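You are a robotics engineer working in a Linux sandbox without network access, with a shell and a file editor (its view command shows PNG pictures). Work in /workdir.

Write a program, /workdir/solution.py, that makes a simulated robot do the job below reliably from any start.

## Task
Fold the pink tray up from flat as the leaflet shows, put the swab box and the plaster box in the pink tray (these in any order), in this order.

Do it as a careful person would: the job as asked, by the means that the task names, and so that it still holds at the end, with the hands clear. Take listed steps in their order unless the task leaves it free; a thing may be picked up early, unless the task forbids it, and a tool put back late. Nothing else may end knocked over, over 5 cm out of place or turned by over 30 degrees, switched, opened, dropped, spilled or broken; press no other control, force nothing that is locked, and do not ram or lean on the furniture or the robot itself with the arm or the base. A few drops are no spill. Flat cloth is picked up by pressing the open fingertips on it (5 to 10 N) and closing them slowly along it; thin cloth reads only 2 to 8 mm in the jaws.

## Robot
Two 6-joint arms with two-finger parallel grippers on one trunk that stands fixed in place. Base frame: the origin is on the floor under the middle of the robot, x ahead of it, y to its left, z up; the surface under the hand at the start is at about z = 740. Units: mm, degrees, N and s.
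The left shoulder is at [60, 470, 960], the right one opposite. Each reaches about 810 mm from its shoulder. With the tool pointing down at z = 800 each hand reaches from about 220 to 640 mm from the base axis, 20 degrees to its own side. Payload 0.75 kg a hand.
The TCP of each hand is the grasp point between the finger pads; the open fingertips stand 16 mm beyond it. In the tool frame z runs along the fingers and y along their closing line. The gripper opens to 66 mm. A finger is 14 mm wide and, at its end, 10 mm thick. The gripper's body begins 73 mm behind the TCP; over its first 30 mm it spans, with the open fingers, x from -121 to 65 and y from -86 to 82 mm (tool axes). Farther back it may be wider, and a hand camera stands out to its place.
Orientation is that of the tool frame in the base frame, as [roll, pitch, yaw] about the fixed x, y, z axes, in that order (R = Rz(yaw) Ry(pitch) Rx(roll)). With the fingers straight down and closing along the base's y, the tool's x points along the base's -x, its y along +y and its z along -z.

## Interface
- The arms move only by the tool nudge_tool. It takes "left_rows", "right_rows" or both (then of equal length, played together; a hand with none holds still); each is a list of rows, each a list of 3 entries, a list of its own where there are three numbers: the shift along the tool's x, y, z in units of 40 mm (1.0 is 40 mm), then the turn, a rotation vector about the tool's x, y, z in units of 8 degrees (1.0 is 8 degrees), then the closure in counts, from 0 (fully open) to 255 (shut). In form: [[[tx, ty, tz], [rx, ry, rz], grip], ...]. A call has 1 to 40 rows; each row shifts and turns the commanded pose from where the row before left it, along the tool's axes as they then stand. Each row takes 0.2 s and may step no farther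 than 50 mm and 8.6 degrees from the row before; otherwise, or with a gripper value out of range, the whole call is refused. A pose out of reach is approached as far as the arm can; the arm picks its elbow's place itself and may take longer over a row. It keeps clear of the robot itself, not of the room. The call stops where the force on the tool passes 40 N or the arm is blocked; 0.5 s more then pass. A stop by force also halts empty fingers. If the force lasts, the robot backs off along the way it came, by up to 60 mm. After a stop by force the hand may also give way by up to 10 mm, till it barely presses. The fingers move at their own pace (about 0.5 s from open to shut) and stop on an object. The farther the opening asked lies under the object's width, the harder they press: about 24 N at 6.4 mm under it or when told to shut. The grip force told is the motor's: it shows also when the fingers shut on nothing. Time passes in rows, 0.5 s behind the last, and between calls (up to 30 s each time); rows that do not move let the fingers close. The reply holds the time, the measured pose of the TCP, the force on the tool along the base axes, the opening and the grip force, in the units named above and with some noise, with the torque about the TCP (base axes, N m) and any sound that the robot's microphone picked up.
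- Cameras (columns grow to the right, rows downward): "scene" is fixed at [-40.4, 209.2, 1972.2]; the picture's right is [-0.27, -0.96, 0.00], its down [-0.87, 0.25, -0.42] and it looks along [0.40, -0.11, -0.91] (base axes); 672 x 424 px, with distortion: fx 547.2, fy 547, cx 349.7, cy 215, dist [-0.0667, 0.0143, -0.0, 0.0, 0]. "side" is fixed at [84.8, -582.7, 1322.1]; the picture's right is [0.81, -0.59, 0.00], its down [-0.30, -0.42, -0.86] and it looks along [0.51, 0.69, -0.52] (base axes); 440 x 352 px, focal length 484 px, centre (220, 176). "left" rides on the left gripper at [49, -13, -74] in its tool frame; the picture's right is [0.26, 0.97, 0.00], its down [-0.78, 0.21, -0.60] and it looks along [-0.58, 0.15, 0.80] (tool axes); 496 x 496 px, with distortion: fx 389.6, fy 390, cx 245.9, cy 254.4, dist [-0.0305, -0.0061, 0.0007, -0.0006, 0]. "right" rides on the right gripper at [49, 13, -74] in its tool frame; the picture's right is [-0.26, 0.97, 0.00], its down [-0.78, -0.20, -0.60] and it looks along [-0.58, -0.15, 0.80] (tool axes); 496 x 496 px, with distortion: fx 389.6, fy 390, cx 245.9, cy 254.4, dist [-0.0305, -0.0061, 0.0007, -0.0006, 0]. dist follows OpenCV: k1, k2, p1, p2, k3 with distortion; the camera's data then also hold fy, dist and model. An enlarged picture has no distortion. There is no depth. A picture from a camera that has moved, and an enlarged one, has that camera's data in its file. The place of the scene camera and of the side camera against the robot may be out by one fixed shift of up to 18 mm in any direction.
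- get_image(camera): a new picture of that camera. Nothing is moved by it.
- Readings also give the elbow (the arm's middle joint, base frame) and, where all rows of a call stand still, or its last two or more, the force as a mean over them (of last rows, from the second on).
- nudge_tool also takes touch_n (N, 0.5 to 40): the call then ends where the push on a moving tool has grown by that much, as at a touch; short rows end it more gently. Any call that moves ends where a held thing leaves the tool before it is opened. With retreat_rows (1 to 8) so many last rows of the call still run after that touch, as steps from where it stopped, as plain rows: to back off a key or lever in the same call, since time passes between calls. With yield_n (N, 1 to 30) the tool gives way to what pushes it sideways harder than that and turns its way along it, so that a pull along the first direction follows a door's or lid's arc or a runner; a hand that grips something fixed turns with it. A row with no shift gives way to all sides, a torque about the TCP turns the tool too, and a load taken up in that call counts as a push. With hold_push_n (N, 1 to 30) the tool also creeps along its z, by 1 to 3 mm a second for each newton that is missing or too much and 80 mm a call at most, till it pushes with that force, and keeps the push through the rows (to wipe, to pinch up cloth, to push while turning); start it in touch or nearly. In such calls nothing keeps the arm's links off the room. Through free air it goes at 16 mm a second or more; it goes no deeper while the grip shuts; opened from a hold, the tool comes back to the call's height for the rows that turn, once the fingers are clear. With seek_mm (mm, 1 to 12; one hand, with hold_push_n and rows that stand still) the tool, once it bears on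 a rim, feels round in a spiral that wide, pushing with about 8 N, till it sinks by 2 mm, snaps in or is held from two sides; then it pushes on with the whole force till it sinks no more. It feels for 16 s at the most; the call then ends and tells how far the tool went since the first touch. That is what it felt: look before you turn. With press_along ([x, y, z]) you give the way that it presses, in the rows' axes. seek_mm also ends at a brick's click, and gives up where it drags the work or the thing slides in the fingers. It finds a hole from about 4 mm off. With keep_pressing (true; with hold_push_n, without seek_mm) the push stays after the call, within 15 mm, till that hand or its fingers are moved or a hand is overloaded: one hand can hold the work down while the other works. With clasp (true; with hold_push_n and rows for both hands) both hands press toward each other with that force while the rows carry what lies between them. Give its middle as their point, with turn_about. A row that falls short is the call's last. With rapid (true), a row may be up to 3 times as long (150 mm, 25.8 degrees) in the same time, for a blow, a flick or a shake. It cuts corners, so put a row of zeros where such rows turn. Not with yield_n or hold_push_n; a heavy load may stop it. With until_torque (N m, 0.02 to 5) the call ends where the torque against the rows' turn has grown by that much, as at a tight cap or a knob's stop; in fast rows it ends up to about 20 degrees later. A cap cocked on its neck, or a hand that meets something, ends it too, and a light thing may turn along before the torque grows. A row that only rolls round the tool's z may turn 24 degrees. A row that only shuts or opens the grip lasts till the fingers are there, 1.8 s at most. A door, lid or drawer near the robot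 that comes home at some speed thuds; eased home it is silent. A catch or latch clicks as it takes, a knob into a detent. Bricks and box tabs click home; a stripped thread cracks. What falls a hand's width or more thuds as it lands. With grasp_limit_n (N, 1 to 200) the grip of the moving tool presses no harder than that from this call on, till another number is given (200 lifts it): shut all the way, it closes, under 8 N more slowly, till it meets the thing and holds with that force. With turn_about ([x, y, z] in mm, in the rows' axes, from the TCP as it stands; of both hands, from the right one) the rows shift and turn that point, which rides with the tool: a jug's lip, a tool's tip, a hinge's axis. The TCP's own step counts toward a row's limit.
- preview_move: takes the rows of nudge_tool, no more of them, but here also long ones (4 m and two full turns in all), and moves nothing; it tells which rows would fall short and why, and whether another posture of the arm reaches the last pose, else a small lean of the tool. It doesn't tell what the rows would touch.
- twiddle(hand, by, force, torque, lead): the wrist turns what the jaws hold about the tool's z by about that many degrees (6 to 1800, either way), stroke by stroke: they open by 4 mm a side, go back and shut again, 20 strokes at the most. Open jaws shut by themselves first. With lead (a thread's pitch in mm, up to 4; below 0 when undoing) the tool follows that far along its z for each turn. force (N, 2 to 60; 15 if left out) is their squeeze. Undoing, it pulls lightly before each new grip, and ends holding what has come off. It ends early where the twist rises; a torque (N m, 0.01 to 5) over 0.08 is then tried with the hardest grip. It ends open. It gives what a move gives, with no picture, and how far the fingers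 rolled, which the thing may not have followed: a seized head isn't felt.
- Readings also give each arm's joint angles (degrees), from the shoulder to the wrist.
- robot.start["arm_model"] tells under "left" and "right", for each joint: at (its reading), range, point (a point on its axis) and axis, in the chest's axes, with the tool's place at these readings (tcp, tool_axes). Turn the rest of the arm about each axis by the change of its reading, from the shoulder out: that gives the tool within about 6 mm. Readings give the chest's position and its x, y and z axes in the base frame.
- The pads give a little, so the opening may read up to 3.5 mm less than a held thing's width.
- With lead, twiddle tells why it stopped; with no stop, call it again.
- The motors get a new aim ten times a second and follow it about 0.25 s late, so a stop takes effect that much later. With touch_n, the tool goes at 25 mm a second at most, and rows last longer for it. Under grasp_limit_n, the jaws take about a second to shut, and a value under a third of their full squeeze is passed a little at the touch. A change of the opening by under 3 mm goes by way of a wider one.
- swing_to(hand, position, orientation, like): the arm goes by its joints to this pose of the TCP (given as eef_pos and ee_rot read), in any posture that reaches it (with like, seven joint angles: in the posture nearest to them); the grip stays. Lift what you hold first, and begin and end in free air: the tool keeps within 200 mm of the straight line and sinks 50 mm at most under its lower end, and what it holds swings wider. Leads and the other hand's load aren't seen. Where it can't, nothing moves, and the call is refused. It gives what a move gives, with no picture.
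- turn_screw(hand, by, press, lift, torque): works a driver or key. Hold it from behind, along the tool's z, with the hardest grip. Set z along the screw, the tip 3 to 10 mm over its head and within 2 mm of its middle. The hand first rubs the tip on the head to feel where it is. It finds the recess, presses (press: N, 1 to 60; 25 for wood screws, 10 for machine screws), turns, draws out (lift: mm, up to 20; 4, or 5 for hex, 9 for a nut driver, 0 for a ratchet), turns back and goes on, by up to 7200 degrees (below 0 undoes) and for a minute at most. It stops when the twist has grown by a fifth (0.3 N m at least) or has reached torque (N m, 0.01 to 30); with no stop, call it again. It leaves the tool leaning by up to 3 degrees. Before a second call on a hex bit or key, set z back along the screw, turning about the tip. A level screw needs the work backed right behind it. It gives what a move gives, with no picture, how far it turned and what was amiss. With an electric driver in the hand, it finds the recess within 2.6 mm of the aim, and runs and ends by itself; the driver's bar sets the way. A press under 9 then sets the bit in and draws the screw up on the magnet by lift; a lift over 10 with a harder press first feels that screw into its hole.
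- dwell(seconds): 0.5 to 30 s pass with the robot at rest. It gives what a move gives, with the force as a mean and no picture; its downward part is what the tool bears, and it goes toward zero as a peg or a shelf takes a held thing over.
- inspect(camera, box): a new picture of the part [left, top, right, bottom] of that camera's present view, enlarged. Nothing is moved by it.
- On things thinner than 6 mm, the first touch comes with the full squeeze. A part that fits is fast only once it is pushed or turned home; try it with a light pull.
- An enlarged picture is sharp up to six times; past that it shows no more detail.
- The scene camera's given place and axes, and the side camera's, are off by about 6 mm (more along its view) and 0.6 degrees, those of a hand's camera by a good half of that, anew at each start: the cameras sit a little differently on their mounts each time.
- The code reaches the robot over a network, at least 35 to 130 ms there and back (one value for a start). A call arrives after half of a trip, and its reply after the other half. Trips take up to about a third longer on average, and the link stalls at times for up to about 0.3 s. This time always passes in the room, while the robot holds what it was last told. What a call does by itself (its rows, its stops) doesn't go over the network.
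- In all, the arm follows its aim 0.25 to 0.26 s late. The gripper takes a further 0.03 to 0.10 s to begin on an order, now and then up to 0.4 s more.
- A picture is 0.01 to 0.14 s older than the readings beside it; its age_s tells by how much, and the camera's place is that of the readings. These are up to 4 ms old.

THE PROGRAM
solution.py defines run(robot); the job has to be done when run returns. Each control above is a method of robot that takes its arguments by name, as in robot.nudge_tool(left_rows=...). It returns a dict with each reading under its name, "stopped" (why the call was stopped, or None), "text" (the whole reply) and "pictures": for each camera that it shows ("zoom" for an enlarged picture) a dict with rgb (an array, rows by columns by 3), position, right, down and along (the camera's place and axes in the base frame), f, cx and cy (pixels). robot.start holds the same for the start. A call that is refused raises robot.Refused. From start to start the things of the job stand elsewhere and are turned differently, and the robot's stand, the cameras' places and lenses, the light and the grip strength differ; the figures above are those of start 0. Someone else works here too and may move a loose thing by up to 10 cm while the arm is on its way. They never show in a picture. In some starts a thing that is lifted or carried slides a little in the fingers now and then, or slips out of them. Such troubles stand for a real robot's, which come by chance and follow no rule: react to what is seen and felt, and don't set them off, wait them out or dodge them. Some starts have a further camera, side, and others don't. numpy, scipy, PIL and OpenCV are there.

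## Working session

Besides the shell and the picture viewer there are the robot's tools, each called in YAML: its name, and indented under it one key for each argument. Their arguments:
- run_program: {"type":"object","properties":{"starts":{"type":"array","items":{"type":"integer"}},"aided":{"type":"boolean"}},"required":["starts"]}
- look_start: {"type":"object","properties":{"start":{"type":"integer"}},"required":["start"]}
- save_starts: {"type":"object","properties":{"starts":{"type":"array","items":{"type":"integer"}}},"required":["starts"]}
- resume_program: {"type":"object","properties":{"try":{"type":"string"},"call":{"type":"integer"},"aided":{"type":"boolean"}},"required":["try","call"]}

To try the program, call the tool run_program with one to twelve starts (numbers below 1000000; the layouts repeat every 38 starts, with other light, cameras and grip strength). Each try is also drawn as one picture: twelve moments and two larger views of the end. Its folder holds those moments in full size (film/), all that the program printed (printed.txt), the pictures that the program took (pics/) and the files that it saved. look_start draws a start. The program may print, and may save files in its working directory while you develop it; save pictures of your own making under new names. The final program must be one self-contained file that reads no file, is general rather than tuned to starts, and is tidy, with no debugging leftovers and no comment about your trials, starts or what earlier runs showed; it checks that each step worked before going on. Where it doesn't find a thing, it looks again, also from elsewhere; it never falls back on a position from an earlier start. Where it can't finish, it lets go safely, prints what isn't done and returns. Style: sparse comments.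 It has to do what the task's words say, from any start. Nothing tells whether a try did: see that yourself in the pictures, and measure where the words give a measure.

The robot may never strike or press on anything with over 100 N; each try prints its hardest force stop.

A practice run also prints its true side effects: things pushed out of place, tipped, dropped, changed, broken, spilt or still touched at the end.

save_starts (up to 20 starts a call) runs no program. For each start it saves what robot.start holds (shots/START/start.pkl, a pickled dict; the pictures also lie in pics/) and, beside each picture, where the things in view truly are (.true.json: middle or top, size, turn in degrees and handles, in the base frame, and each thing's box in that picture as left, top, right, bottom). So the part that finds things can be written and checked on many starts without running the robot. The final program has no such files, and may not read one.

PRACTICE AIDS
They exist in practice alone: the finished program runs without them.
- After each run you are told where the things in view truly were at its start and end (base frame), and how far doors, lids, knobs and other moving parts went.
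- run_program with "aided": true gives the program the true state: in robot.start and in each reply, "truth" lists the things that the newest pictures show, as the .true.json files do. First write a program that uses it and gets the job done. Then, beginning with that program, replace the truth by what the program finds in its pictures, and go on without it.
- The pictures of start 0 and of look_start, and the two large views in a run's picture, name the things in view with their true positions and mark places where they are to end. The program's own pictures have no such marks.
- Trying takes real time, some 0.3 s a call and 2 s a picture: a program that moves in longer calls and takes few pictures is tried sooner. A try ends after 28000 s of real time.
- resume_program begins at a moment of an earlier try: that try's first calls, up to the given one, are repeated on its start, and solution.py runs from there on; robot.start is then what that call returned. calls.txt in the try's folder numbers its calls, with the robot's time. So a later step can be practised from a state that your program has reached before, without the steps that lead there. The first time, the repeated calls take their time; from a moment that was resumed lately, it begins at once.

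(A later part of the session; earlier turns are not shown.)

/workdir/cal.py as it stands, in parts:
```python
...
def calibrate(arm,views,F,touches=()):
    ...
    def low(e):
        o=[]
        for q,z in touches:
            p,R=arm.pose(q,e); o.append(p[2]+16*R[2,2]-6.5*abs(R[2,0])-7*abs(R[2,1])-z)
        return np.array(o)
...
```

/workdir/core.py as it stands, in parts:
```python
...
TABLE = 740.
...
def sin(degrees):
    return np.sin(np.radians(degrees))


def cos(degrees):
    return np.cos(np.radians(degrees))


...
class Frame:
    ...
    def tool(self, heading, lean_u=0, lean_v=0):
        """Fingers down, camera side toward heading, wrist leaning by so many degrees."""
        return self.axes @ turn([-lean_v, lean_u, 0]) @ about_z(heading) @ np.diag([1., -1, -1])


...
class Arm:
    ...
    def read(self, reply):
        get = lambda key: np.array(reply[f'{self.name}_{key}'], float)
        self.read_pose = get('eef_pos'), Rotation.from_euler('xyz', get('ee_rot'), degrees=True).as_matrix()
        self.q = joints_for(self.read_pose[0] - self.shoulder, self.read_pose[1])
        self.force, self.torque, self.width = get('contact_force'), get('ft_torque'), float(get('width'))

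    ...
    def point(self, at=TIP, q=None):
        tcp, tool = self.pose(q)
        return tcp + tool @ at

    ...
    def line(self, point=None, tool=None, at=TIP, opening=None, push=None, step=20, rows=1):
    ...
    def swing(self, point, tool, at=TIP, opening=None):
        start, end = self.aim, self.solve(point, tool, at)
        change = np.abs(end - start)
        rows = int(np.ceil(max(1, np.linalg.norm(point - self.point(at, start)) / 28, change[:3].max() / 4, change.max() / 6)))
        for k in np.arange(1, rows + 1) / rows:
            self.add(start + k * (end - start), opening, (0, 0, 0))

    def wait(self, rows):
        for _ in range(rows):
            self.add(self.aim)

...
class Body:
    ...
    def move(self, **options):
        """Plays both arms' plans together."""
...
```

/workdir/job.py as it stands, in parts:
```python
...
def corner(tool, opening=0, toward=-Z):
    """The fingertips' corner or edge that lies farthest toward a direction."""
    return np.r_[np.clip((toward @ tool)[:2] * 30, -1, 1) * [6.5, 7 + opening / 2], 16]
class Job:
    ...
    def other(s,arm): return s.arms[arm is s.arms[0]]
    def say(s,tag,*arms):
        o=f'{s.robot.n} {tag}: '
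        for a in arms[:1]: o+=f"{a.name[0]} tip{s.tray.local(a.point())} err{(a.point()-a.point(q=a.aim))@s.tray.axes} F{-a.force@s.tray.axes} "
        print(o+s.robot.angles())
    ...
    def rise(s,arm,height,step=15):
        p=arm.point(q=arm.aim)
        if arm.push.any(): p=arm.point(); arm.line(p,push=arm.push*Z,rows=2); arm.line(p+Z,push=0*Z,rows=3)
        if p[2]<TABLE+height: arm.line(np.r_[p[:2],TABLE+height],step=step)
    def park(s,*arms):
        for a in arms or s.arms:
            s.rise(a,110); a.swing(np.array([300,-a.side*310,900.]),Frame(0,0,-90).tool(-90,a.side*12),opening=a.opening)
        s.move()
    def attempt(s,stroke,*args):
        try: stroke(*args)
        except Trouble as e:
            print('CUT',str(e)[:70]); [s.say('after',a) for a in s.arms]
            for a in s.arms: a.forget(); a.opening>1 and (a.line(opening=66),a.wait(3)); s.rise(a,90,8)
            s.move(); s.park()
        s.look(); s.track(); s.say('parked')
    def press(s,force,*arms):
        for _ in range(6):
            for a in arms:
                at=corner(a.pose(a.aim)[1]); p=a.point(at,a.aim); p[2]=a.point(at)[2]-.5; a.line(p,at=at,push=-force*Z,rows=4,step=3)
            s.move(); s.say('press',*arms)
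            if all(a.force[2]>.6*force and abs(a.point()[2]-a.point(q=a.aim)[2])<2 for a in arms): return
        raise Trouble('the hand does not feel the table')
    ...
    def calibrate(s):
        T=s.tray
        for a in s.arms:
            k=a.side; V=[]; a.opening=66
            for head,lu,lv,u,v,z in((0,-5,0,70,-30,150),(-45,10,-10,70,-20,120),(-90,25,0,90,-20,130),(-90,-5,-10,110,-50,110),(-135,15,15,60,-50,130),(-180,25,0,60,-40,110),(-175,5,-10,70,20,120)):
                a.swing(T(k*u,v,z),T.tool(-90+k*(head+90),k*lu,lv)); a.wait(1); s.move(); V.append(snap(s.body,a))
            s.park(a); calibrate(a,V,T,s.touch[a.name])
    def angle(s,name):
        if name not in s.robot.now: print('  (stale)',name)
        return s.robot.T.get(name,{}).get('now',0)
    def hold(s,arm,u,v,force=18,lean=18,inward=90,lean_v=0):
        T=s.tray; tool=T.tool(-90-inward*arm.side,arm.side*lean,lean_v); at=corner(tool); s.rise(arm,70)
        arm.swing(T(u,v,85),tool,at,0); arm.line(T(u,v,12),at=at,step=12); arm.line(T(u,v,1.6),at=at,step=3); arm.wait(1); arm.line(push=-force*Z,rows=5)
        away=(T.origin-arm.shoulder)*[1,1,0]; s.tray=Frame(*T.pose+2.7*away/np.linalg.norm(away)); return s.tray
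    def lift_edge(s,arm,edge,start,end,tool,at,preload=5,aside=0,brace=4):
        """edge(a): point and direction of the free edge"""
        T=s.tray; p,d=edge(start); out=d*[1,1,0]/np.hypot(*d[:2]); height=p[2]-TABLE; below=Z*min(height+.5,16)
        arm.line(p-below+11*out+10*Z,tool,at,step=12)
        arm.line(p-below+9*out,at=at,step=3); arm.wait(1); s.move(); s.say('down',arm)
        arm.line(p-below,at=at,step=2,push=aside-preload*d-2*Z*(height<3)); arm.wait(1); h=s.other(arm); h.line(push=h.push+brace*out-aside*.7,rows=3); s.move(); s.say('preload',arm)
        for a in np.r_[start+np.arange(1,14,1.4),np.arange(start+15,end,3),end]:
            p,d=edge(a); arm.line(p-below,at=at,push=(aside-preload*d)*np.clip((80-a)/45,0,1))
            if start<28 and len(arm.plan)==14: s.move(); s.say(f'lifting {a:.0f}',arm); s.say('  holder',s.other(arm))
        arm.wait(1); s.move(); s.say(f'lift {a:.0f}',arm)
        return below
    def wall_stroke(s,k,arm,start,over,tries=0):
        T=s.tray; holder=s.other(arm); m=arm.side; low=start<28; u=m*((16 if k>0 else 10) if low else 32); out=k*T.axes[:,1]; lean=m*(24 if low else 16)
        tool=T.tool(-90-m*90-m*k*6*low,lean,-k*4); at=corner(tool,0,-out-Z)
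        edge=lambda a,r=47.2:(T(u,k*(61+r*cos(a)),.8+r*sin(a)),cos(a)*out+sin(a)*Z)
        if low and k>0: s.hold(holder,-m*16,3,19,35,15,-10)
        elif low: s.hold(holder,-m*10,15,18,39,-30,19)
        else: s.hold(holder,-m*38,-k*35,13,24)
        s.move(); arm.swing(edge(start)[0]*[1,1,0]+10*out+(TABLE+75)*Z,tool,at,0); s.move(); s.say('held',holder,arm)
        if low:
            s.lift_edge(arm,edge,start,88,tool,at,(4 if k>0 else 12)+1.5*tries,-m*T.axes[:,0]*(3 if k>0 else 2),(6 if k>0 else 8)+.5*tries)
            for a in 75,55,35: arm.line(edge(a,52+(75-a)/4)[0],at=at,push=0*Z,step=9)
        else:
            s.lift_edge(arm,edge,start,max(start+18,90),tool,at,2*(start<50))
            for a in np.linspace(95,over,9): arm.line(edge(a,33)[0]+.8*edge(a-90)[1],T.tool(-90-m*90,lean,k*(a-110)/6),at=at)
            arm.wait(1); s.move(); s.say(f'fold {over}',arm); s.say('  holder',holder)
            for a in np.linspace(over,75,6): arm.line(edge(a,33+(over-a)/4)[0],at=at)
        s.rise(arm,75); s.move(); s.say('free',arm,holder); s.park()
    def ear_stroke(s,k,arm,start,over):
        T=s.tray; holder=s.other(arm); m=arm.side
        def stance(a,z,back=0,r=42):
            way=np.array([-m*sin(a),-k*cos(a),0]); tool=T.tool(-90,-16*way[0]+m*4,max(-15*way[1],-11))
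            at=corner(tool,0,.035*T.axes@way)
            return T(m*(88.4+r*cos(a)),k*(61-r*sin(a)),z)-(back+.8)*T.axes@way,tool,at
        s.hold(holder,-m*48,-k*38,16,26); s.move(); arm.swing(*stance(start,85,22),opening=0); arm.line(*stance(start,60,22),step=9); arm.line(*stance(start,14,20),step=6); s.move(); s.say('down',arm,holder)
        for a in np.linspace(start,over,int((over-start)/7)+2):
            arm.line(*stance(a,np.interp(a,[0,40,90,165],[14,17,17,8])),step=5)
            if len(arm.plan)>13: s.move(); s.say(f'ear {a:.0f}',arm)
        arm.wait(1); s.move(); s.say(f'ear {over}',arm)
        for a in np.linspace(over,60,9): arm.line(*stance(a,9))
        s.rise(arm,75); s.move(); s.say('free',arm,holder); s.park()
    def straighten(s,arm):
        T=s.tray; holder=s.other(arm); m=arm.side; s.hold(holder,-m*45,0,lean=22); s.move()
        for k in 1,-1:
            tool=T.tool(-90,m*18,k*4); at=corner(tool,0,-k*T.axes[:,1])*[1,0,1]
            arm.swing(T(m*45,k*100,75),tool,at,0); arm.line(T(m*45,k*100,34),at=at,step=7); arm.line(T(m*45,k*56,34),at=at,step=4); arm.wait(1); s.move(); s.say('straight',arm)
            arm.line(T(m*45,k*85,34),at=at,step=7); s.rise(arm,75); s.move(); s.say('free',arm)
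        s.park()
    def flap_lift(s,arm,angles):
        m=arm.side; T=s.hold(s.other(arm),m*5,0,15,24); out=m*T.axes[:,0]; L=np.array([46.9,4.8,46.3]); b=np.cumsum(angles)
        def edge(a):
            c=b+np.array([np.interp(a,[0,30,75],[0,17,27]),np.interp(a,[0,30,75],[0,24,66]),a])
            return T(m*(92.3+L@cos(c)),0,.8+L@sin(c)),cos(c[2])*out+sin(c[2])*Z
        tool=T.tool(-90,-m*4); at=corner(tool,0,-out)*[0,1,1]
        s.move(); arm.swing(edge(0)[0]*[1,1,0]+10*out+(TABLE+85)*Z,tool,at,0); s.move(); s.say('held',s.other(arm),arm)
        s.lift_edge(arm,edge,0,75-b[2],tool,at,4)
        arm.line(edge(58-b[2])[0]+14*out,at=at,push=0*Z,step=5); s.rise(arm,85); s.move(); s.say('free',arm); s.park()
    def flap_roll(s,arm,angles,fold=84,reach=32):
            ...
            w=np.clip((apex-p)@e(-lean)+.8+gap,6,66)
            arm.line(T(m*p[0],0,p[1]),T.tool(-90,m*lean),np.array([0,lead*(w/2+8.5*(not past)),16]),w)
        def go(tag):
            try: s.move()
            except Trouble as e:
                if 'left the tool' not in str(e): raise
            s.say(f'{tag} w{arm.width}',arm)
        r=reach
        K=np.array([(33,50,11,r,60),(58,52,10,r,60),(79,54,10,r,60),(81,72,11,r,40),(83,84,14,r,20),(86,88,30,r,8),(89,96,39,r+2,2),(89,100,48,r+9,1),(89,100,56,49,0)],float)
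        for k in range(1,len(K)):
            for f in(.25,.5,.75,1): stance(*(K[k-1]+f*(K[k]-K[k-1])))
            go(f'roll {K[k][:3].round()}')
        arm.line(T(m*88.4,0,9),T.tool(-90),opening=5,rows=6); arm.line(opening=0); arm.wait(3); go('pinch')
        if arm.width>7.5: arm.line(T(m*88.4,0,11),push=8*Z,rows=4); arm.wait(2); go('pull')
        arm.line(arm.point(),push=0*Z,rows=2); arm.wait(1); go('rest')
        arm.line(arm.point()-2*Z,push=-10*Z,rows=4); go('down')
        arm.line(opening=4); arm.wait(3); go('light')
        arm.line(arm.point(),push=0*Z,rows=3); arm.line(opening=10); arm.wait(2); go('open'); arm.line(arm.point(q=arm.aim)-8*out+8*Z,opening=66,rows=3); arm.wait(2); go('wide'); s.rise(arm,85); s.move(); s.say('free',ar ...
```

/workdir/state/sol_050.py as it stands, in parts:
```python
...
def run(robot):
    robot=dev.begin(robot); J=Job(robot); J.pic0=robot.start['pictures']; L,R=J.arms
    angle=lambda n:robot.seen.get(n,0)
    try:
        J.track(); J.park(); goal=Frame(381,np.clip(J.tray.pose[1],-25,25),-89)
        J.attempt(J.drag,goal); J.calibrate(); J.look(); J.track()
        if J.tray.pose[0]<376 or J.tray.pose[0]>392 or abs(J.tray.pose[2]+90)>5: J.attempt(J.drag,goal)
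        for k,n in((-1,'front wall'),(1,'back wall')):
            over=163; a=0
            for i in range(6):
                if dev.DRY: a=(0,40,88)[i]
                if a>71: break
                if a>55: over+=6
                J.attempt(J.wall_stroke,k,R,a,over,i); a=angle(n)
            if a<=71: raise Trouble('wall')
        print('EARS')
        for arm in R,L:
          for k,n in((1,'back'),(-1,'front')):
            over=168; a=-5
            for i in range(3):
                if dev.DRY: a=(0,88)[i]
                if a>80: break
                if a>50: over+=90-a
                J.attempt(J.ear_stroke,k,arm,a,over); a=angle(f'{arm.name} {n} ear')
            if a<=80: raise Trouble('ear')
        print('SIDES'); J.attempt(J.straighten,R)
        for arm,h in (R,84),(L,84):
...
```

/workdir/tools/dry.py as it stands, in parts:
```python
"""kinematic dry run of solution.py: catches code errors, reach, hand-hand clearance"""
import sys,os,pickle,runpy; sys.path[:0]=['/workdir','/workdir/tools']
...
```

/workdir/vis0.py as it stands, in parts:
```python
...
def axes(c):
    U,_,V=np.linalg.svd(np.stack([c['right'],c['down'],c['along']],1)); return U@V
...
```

```bash
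cd /workdir
cp state/sol_050.py solution.py && python - <<'E'
s=open('job.py').read()
s=s.replace("[6.5, 7 + opening / 2]","[6.5, 8.5 + opening / 2]")
a=s.index("    def lift_edge"); b=s.index("    def ear_stroke")
s=s[:a]+'''    def lift_edge(s,arm,edge,start,end,tool,at,preload=5,aside=0,brace=4):
        """edge(a): point and direction of the free edge; tool(a): the hand's axes"""
        p,d=edge(start); out=d*[1,1,0]/np.hypot(*d[:2]); height=p[2]-TABLE; below=Z*min(height+1.5,16)
        arm.line(p-below+9*out+11*Z,tool(start),at,step=12)
        arm.line(p-below+6.5*out,at=at,step=3); arm.wait(1); s.move(); s.say('down',arm)
        if height<12: below=Z*(p[2]-arm.point(at)[2])
        arm.line(p-below,at=at,step=2,push=aside-preload*d); arm.wait(1); h=s.other(arm); h.line(push=h.push+brace*out-aside*.7,rows=3); s.move(); s.say('preload',arm)
        for a in np.r_[start+np.arange(1,14,1.4),np.arange(start+15,end,3),end]:
            p,d=edge(a); arm.line(p-below,tool(a),at,push=(aside-preload*d)*np.clip((80-a)/45,0,1))
            if start<28 and len(arm.plan)==14: s.move(); s.say(f'lifting {a:.0f}',arm); s.say('  holder',s.other(arm))
        arm.wait(1); s.move(); s.say(f'lift {a:.0f}',arm)
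    def wall_stroke(s,k,arm,start,over,tries=0):
        holder=s.other(arm); m=arm.side; low=start<28; u=m*((16 if k>0 else 12) if low else 32)
        if low and k>0: T=s.hold(holder,-m*16,3,19,35,15,-10)
        elif low: T=s.hold(holder,-m*8,15,19,41,-30,15)
        else: T=s.hold(holder,-m*38,-k*35,13,24)
        out=k*T.axes[:,1]; tool=lambda a:T.tool(-90-m*90,m*(16 if not low else 24 if k>0 else np.interp(a,[30,80],[12,24])),-k*3); at=corner(tool(0),0,-out-Z)
        edge=lambda a,r=47.2:(T(u,k*(61+r*cos(a)),.8+r*sin(a)),cos(a)*out+sin(a)*Z)
        s.move(); arm.swing(edge(start)[0]*[1,1,0]+9*out+(TABLE+75)*Z,tool(start),at,0); s.move(); s.say('held',holder,arm)
        if low:
            preload=(3 if k>0 else 10)+(0,3,-2,5,-3,1)[tries]
            s.lift_edge(arm,edge,start,88,tool,at,preload,-m*T.axes[:,0]*2,6 if k>0 else 7)
            for a in 75,55,35: arm.line(edge(a,52+(75-a)/4)[0],at=at,push=0*Z,step=9)
        else:
            s.lift_edge(arm,edge,start,max(start+18,90),tool,at,2*(start<50))
            for a in np.linspace(95,over,11): arm.line(edge(a,33)[0]+.8*edge(a-90)[1],T.tool(-90-m*90,m*16,k*(a-110)/6),at=at,push=np.clip((a-100)/6,0,9)*edge(a+90)[1])
            arm.wait(1); s.move(); s.say(f'fold {over}',arm); s.say('  holder',holder)
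            for a in np.linspace(over,75,7): arm.line(edge(a,33+(over-a)/4)[0],at=at,push=np.clip((a-130)/6,0,9)*edge(a+90)[1])
        s.rise(arm,75); s.move(); s.say('free',arm,holder); s.park()
'''+s[b:]
s=s.replace("""        T=s.tray; holder=s.other(arm); m=arm.side
        def stance(a,z""","""        holder=s.other(arm); m=arm.side; T=s.hold(holder,-m*48,-k*38,16,26)
        def stance(a,z""").replace("        s.hold(holder,-m*48,-k*38,16,26); s.move(); arm.swing","        s.move(); arm.swing")
s=s.replace("T=s.tray; holder=s.other(arm); m=arm.side; s.hold(holder,-m*45,0,lean=22)","holder=s.other(arm); m=arm.side; T=s.hold(holder,-m*45,0,lean=22)")
s=s.replace("s.lift_edge(arm,edge,0,75-b[2],tool,at,4)","s.lift_edge(arm,edge,0,75-b[2],lambda a:tool,at,5)")
old=s[s.index("        K=np.array([(33"):s.index("        for k in range(1,len(K)):")]
s=s.replace(old,"        K=np.array([(33,50,11,r,60),(58,50,10,r,60),(80,50,10,r,60),(90,56,10,r,60),(91,78,11,r,30),(91,95,16,r,12),(90,102,30,r+1,4),(90,102,45,r+8,1),(89,100,56,49,0)],float)\n")
open('job.py','w').write(s)
s=open('cal.py').read().replace("-7*abs(R[2,1])","-8.5*abs(R[2,1])"); open('cal.py','w').write(s)
s=open('solution.py').read()
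s=s.replace("over=163; a=0","over=168; a=0").replace("if a>71: break","if a>83: break").replace("if a>55: over+=6","if a>55: over+=88-a").replace("if a<=71","if a<=75").replace("range(6)","range(5)").replace("over=168; a=-5","over=170; a=angle(f'{arm.name} {n} ear')")
s=s.replace("J.attempt(J.drag,goal); J.calibrate();","J.attempt(J.drag,goal); dev.DRY or J.calibrate();")
open('solution.py','w').write(s)
E
python tools/dry.py 16 2>&1 | tail -8; grep CUT /tmp/dry/log.txt
```

```text
call 115: hands 18 plate 164
call 123: hands 19 plate 164
call 124: hands 19 plate 164
call 145: hands 19 plate 169
call 146: hands 17 plate 169
call 154: hands 19 plate 169
call 155: hands 19 plate 169
dry run ended;
```

run_program:
  starts: [28,16,22]
  aided: true

```text
start 28: the program ran to its end; ended at 662 s after 234 calls; force stops 0; side effects: none; picture: runs/052_start28/film.png
truly, at the start (base frame, mm): pink tray middle [417.0, -59.0, 741.0], turned -58.0 degrees; swab box middle [613.0, 89.0, 758.0], turned -171.0 degrees; pink tray inside top [420.0, -57.0, 742.0], turned -58.0 degrees; plaster box middle [599.0, -103.0, 759.0], turned 59.0 degrees; pink tray right front ear middle [406.0, -200.0, 741.0], turned to 0.0 degrees (shut 90.0, open 0.0); pink tray front wall middle [345.0, -103.0, 741.0], turned to -0.0 degrees (shut 90.0, open 0.0); pink tray right outer wall middle [477.0, -156.0, 741.0], turned to 0.0 degrees (shut 90.0, open 0.0); pink tray right wall top middle [490.0, -178.0, 741.0], turned to 0.0 degrees (shut 90.0, open 0.0); pink tray right inner wall middle [504.0, -200.0, 741.0], turned to 0.0 degrees (shut 90.0, open 0.0); pink tray right back ear middle [548.0, -113.0, 741.0], turned to -0.0 degrees (shut 90.0, open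 0.0); pink tray left front ear middle [286.0, -4.0, 741.0], turned to -0.0 degrees (shut 90.0, open 0.0); pink tray back wall middle [489.0, -15.0, 741.0], turned to -0.0 degrees (shut 90.0, open 0.0); pink tray left outer wall middle [357.0, 39.0, 741.0], turned to 0.0 degrees (shut 90.0, open 0.0); figure zero tile middle [336.0, 437.0, 776.0], turned -90.0 degrees; figure rail middle [442.0, 470.0, 759.0], turned -88.0 degrees; pink tray left wall top middle [343.0, 61.0, 741.0], turned to 0.0 degrees (shut 90.0, open 0.0)
truly, at the end (base frame, mm): pink tray middle [409.0, -40.0, 741.0], turned -87.0 degrees; swab box middle [613.0, 89.0, 758.0], turned -171.0 degrees; pink tray inside top [413.0, -40.0, 742.0], turned -87.0 degrees; plaster box middle [533.0, -140.0, 758.0], turned 69.0 degrees; figure two tile middle [336.0, 303.0, 776.0], turned -90.0 degrees; figure seven tile middle [336.0, 370.0, 776.0], turned -90.0 degrees; figure zero tile middle [336.0, 437.0, 776.0], turned -90.0 degrees; sale burst middle [529.0, 275.0, 812.0], turned -90.0 degrees; pink tray right front ear middle [378.0, -131.0, 765.0], turned to 89.5 degrees (shut 90.0, open 0.0); pink tray right wall top middle [414.0, -129.0, 788.0], turned to 84.0 degrees (shut 90.0, open 0.0); pink tray right outer wall middle [414.0, -131.0, 765.0], turned to 89.4 degrees (shut 90.0, open 0.0); pink tray right inner wall middle [414.0, -126.0, 765.0], turned to 95.1 degrees (shut 90.0, open 0.0); figure rail middle [442.0, 470.0, 759.0], turned -88.0 degrees; black travel pack middle [477.0, -470.0, 776.0], turned 94.0 degrees; pink tray right back ear middle [450.0, -127.0, 765.0], turned to 89.5 degrees (shut 90.0, open 0.0); pink tray left wall top middle [405.0, 48.0, 788.0], turned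 to 88.0 degrees (shut 90.0, open 0.0)
truly, parts that move: pink tray right front ear turns from 90 (shut) to 0 (open) degrees: 0 at the start, -43.6 to 171 on the way, 89.5 at the end; pink tray front wall turns from 90 (shut) to 0 (open) degrees: -0 at the start, -0 to 155.8 on the way, 86.7 at the end; pink tray right outer wall turns from 90 (shut) to 0 (open) degrees: 0 at the start, 0 to 91.4 on the way, 89.4 at the end; pink tray right wall top turns from 90 (shut) to 0 (open) degrees: 0 at the start, 0 to 103.7 on the way, 84 at the end; pink tray right inner wall turns from 90 (shut) to 0 (open) degrees: 0 at the start, -1.6 to 107.9 on the way, 95.1 at the end; pink tray right back ear turns from 90 (shut) to 0 (open) degrees: -0 at the start, -37.9 to 169.8 on the way, 89.5 at the end; pink tray left front ear turns from 90 (shut) to 0 (open) degrees: -0 at the start, -43.6 to 168 on the way, 89.5 at the end; pink tray back wall turns from 90 (shut) to 0 (open) degrees: -0 at the start, -0 to 153.6 on the way, 86.3 at the end

start 16: the program ran to its end; ended at 733 s after 240 calls; force stops 0; side effects: none; picture: runs/052_start16/film.png
truly, at the start (base frame, mm): pink tray middle [396.0, -9.0, 741.0], turned -80.0 degrees; swab box middle [585.0, 146.0, 758.0], turned 137.0 degrees; pink tray inside top [400.0, -8.0, 742.0], turned -80.0 degrees; plaster box middle [600.0, -189.0, 758.0], turned -21.0 degrees; pink tray right inner wall middle [425.0, -172.0, 741.0], turned to 0.0 degrees (shut 90.0, open 0.0); pink tray right front ear middle [334.0, -137.0, 741.0], turned to 0.0 degrees (shut 90.0, open 0.0); pink tray right wall top middle [421.0, -147.0, 741.0], turned to 0.0 degrees (shut 90.0, open 0.0); pink tray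 right outer wall middle [416.0, -122.0, 741.0], turned to 0.0 degrees (shut 90.0, open 0.0); pink tray right back ear middle [498.0, -108.0, 741.0], turned to 0.0 degrees (shut 90.0, open 0.0); pink tray front wall middle [313.0, -24.0, 741.0], turned to 0.0 degrees (shut 90.0, open 0.0); pink tray back wall middle [480.0, 6.0, 741.0], turned to -0.0 degrees (shut 90.0, open 0.0); black travel pack middle [477.0, -470.0, 776.0], turned 94.0 degrees; pink tray left front ear middle [295.0, 90.0, 741.0], turned to 0.0 degrees (shut 90.0, open 0.0); pink tray left outer wall middle [376.0, 104.0, 741.0], turned to 0.0 degrees (shut 90.0, open 0.0); figure rail middle [442.0, 470.0, 759.0], turned -88.0 degrees; white travel pack middle [582.0, -470.0, 776.0], turned -87.0 degrees
truly, at the end (base frame, mm): pink tray middle [404.0, -14.0, 741.0], turned -85.0 degrees; swab box middle [585.0, 146.0, 758.0], turned 137.0 degrees; pink tray inside top [408.0, -14.0, 742.0], turned -85.0 degrees; plaster box middle [600.0, -189.0, 758.0], turned -21.0 degrees; figure two tile middle [337.0, 302.0, 776.0], turned -90.0 degrees; figure seven tile middle [337.0, 369.0, 776.0], turned -90.0 degrees; figure zero tile middle [337.0, 437.0, 776.0], turned -90.0 degrees; sale burst middle [530.0, 275.0, 812.0], turned -90.0 degrees; pink tray right front ear middle [376.0, -105.0, 765.0], turned to 89.5 degrees (shut 90.0, open 0.0); pink tray right wall top middle [412.0, -102.0, 788.0], turned to 80.9 degrees (shut 90.0, open 0.0); figure rail middle [442.0, 470.0, 759.0], turned -88.0 degrees; black travel pack middle [477.0, -470.0, 776.0], turned 94.0 degrees; pink tray right outer wall middle [412.0, -105.0, 765.0], turned to 89.4 degrees (shut 90.0, open 0.0); pink tray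 right inner wall middle [411.0, -99.0, 766.0], turned to 98.1 degrees (shut 90.0, open 0.0); yellow lane ticket middle [337.0, -552.0, 766.0], turned -90.0 degrees; pink tray left wall top middle [396.0, 75.0, 788.0], turned to 81.7 degrees (shut 90.0, open 0.0)
truly, parts that move: pink tray right inner wall turns from 90 (shut) to 0 (open) degrees: 0 at the start, -1.6 to 108 on the way, 98.1 at the end; pink tray right front ear turns from 90 (shut) to 0 (open) degrees: 0 at the start, -41.7 to 169.9 on the way, 89.5 at the end; pink tray right wall top turns from 90 (shut) to 0 (open) degrees: 0 at the start, 0 to 103 on the way, 80.9 at the end; pink tray right outer wall turns from 90 (shut) to 0 (open) degrees: 0 at the start, 0 to 91.1 on the way, 89.4 at the end; pink tray right back ear turns from 90 (shut) to 0 (open) degrees: 0 at the start, -36.1 to 169.2 on the way, 89.5 at the end; pink tray front wall turns from 90 (shut) to 0 (open) degrees: 0 at the start, 0 to 155.2 on the way, 86.2 at the end; pink tray back wall turns from 90 (shut) to 0 (open) degrees: -0 at the start, -0 to 153.1 on the way, 86.3 at the end; pink tray left front ear turns from 90 (shut) to 0 (open) degrees: 0 at the start, -41.7 to 167.2 on the way, 89.5 at the end

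start 22: the program ran to its end; ended at 724 s after 253 calls; force stops 0; side effects: none; picture: runs/052_start22/film.png
truly, at the start (base frame, mm): pink tray middle [457.0, 3.0, 741.0], turned -103.0 degrees; swab box middle [582.0, 194.0, 759.0], turned -26.0 degrees; pink tray inside top [461.0, 2.0, 742.0], turned -103.0 degrees; plaster box middle [567.0, -179.0, 758.0], turned -13.0 degrees; pink tray left front ear middle [401.0, 133.0, 741.0], turned to -0.0 degrees (shut 90.0, open 0.0); pink tray front wall middle [375.0, 21.0, 741.0], turned to -0.0 degrees (shut 90.0, open 0.0); pink tray left outer wall middle [482.0, 115.0, 741.0], turned to 0.0 degrees (shut 90.0, open 0.0); pink tray left wall top middle [488.0, 140.0, 741.0], turned to -0.0 degrees (shut 90.0, open 0.0); pink tray left inner wall middle [493.0, 165.0, 741.0], turned to -0.0 degrees (shut 90.0, open 0.0); pink tray right front ear middle [351.0, -91.0, 741.0], turned to -0.0 degrees (shut 90.0, open 0.0); pink tray left back ear middle [563.0, 97.0, 741.0], turned to 0.0 degrees (shut 90.0, open 0.0); black lane ticket middle [337.0, -528.0, 766.0], turned -90.0 degrees; pink tray back wall middle [540.0, -15.0, 741.0], turned to 0.0 degrees (shut 90.0, open 0.0); pink tray right outer wall middle [432.0, -109.0, 741.0], turned to 0.0 degrees (shut 90.0, open 0.0); sale burst middle [530.0, 375.0, 812.0], turned -90.0 degrees; figure two tile middle [337.0, 402.0, 776.0], turned -90.0 degrees
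truly, at the end (base frame, mm): pink tray middle [397.0, 1.0, 741.0], turned -89.0 degrees; swab box middle [554.0, 198.0, 758.0], turned -39.0 degrees; pink tray inside top [401.0, 1.0, 742.0], turned -89.0 degrees; plaster box middle [567.0, -179.0, 758.0], turned -13.0 degrees; figure two tile middle [337.0, 402.0, 776.0], turned -90.0 degrees; yellow lane ticket middle [337.0, -452.0, 766.0], turned -90.0 degrees; figure seven tile middle [337.0, 469.0, 776.0], turned -90.0 degrees; black travel pack middle [477.0, -370.0, 776.0], turned 94.0 degrees; sale burst middle [530.0, 375.0, 812.0], turned -90.0 degrees; black lane ticket middle [337.0, -528.0, 766.0], turned -90.0 degrees; figure zero tile middle [337.0, 537.0, 776.0], turned -90.0 degrees; pink tray left wall top middle [396.0, 90.0, 788.0], turned to 88.2 degrees (shut 90.0, open 0.0); pink tray right wall top middle [398.0, -88.0, 788.0], turned to 87.5 degrees (shut 90.0, open 0.0); pink tray right front ear middle [362.0, -88.0, 765.0], turned to 89.5 degrees (shut 90.0, open 0.0); pink tray left front ear middle [360.0, 89.0, 765.0], turned to 89.5 degrees (shut 90.0, open 0.0); yellow travel pack middle [472.0, -485.0, 776.0], turned -85.0 degrees
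truly, parts that move: pink tray left front ear turns from 90 (shut) to 0 (open) degrees: -0 at the start, -43.9 to 169.4 on the way, 89.5 at the end; pink tray front wall turns from 90 (shut) to 0 (open) degrees: -0 at the start, -0 to 155.9 on the way, 85.9 at the end; pink tray left outer wall turns from 90 (shut) to 0 (open) degrees: 0 at the start, 0 to 90.6 on the way, 89.4 at the end; pink tray left wall top turns from 90 (shut) to 0 (open) degrees: -0 at the start, -0 to 102.4 on the way, 88.2 at the end; pink tray left inner wall turns from 90 (shut) to 0 (open) degrees: -0 at the start, -0.1 to 107.4 on the way, 92.3 at the end; pink tray right front ear turns from 90 (shut) to 0 (open) degrees: -0 at the start, -43.9 to 168.7 on the way, 89.5 at the end; pink tray left back ear turns from 90 (shut) to 0 (open) degrees: 0 at the start, -37.4 to 172 on the way, 89.5 at the end; pink tray back wall turns from 90 (shut) to 0 (open) degrees: 0 at the start, 0 to 153.4 on the way, 85.8 at the end
```

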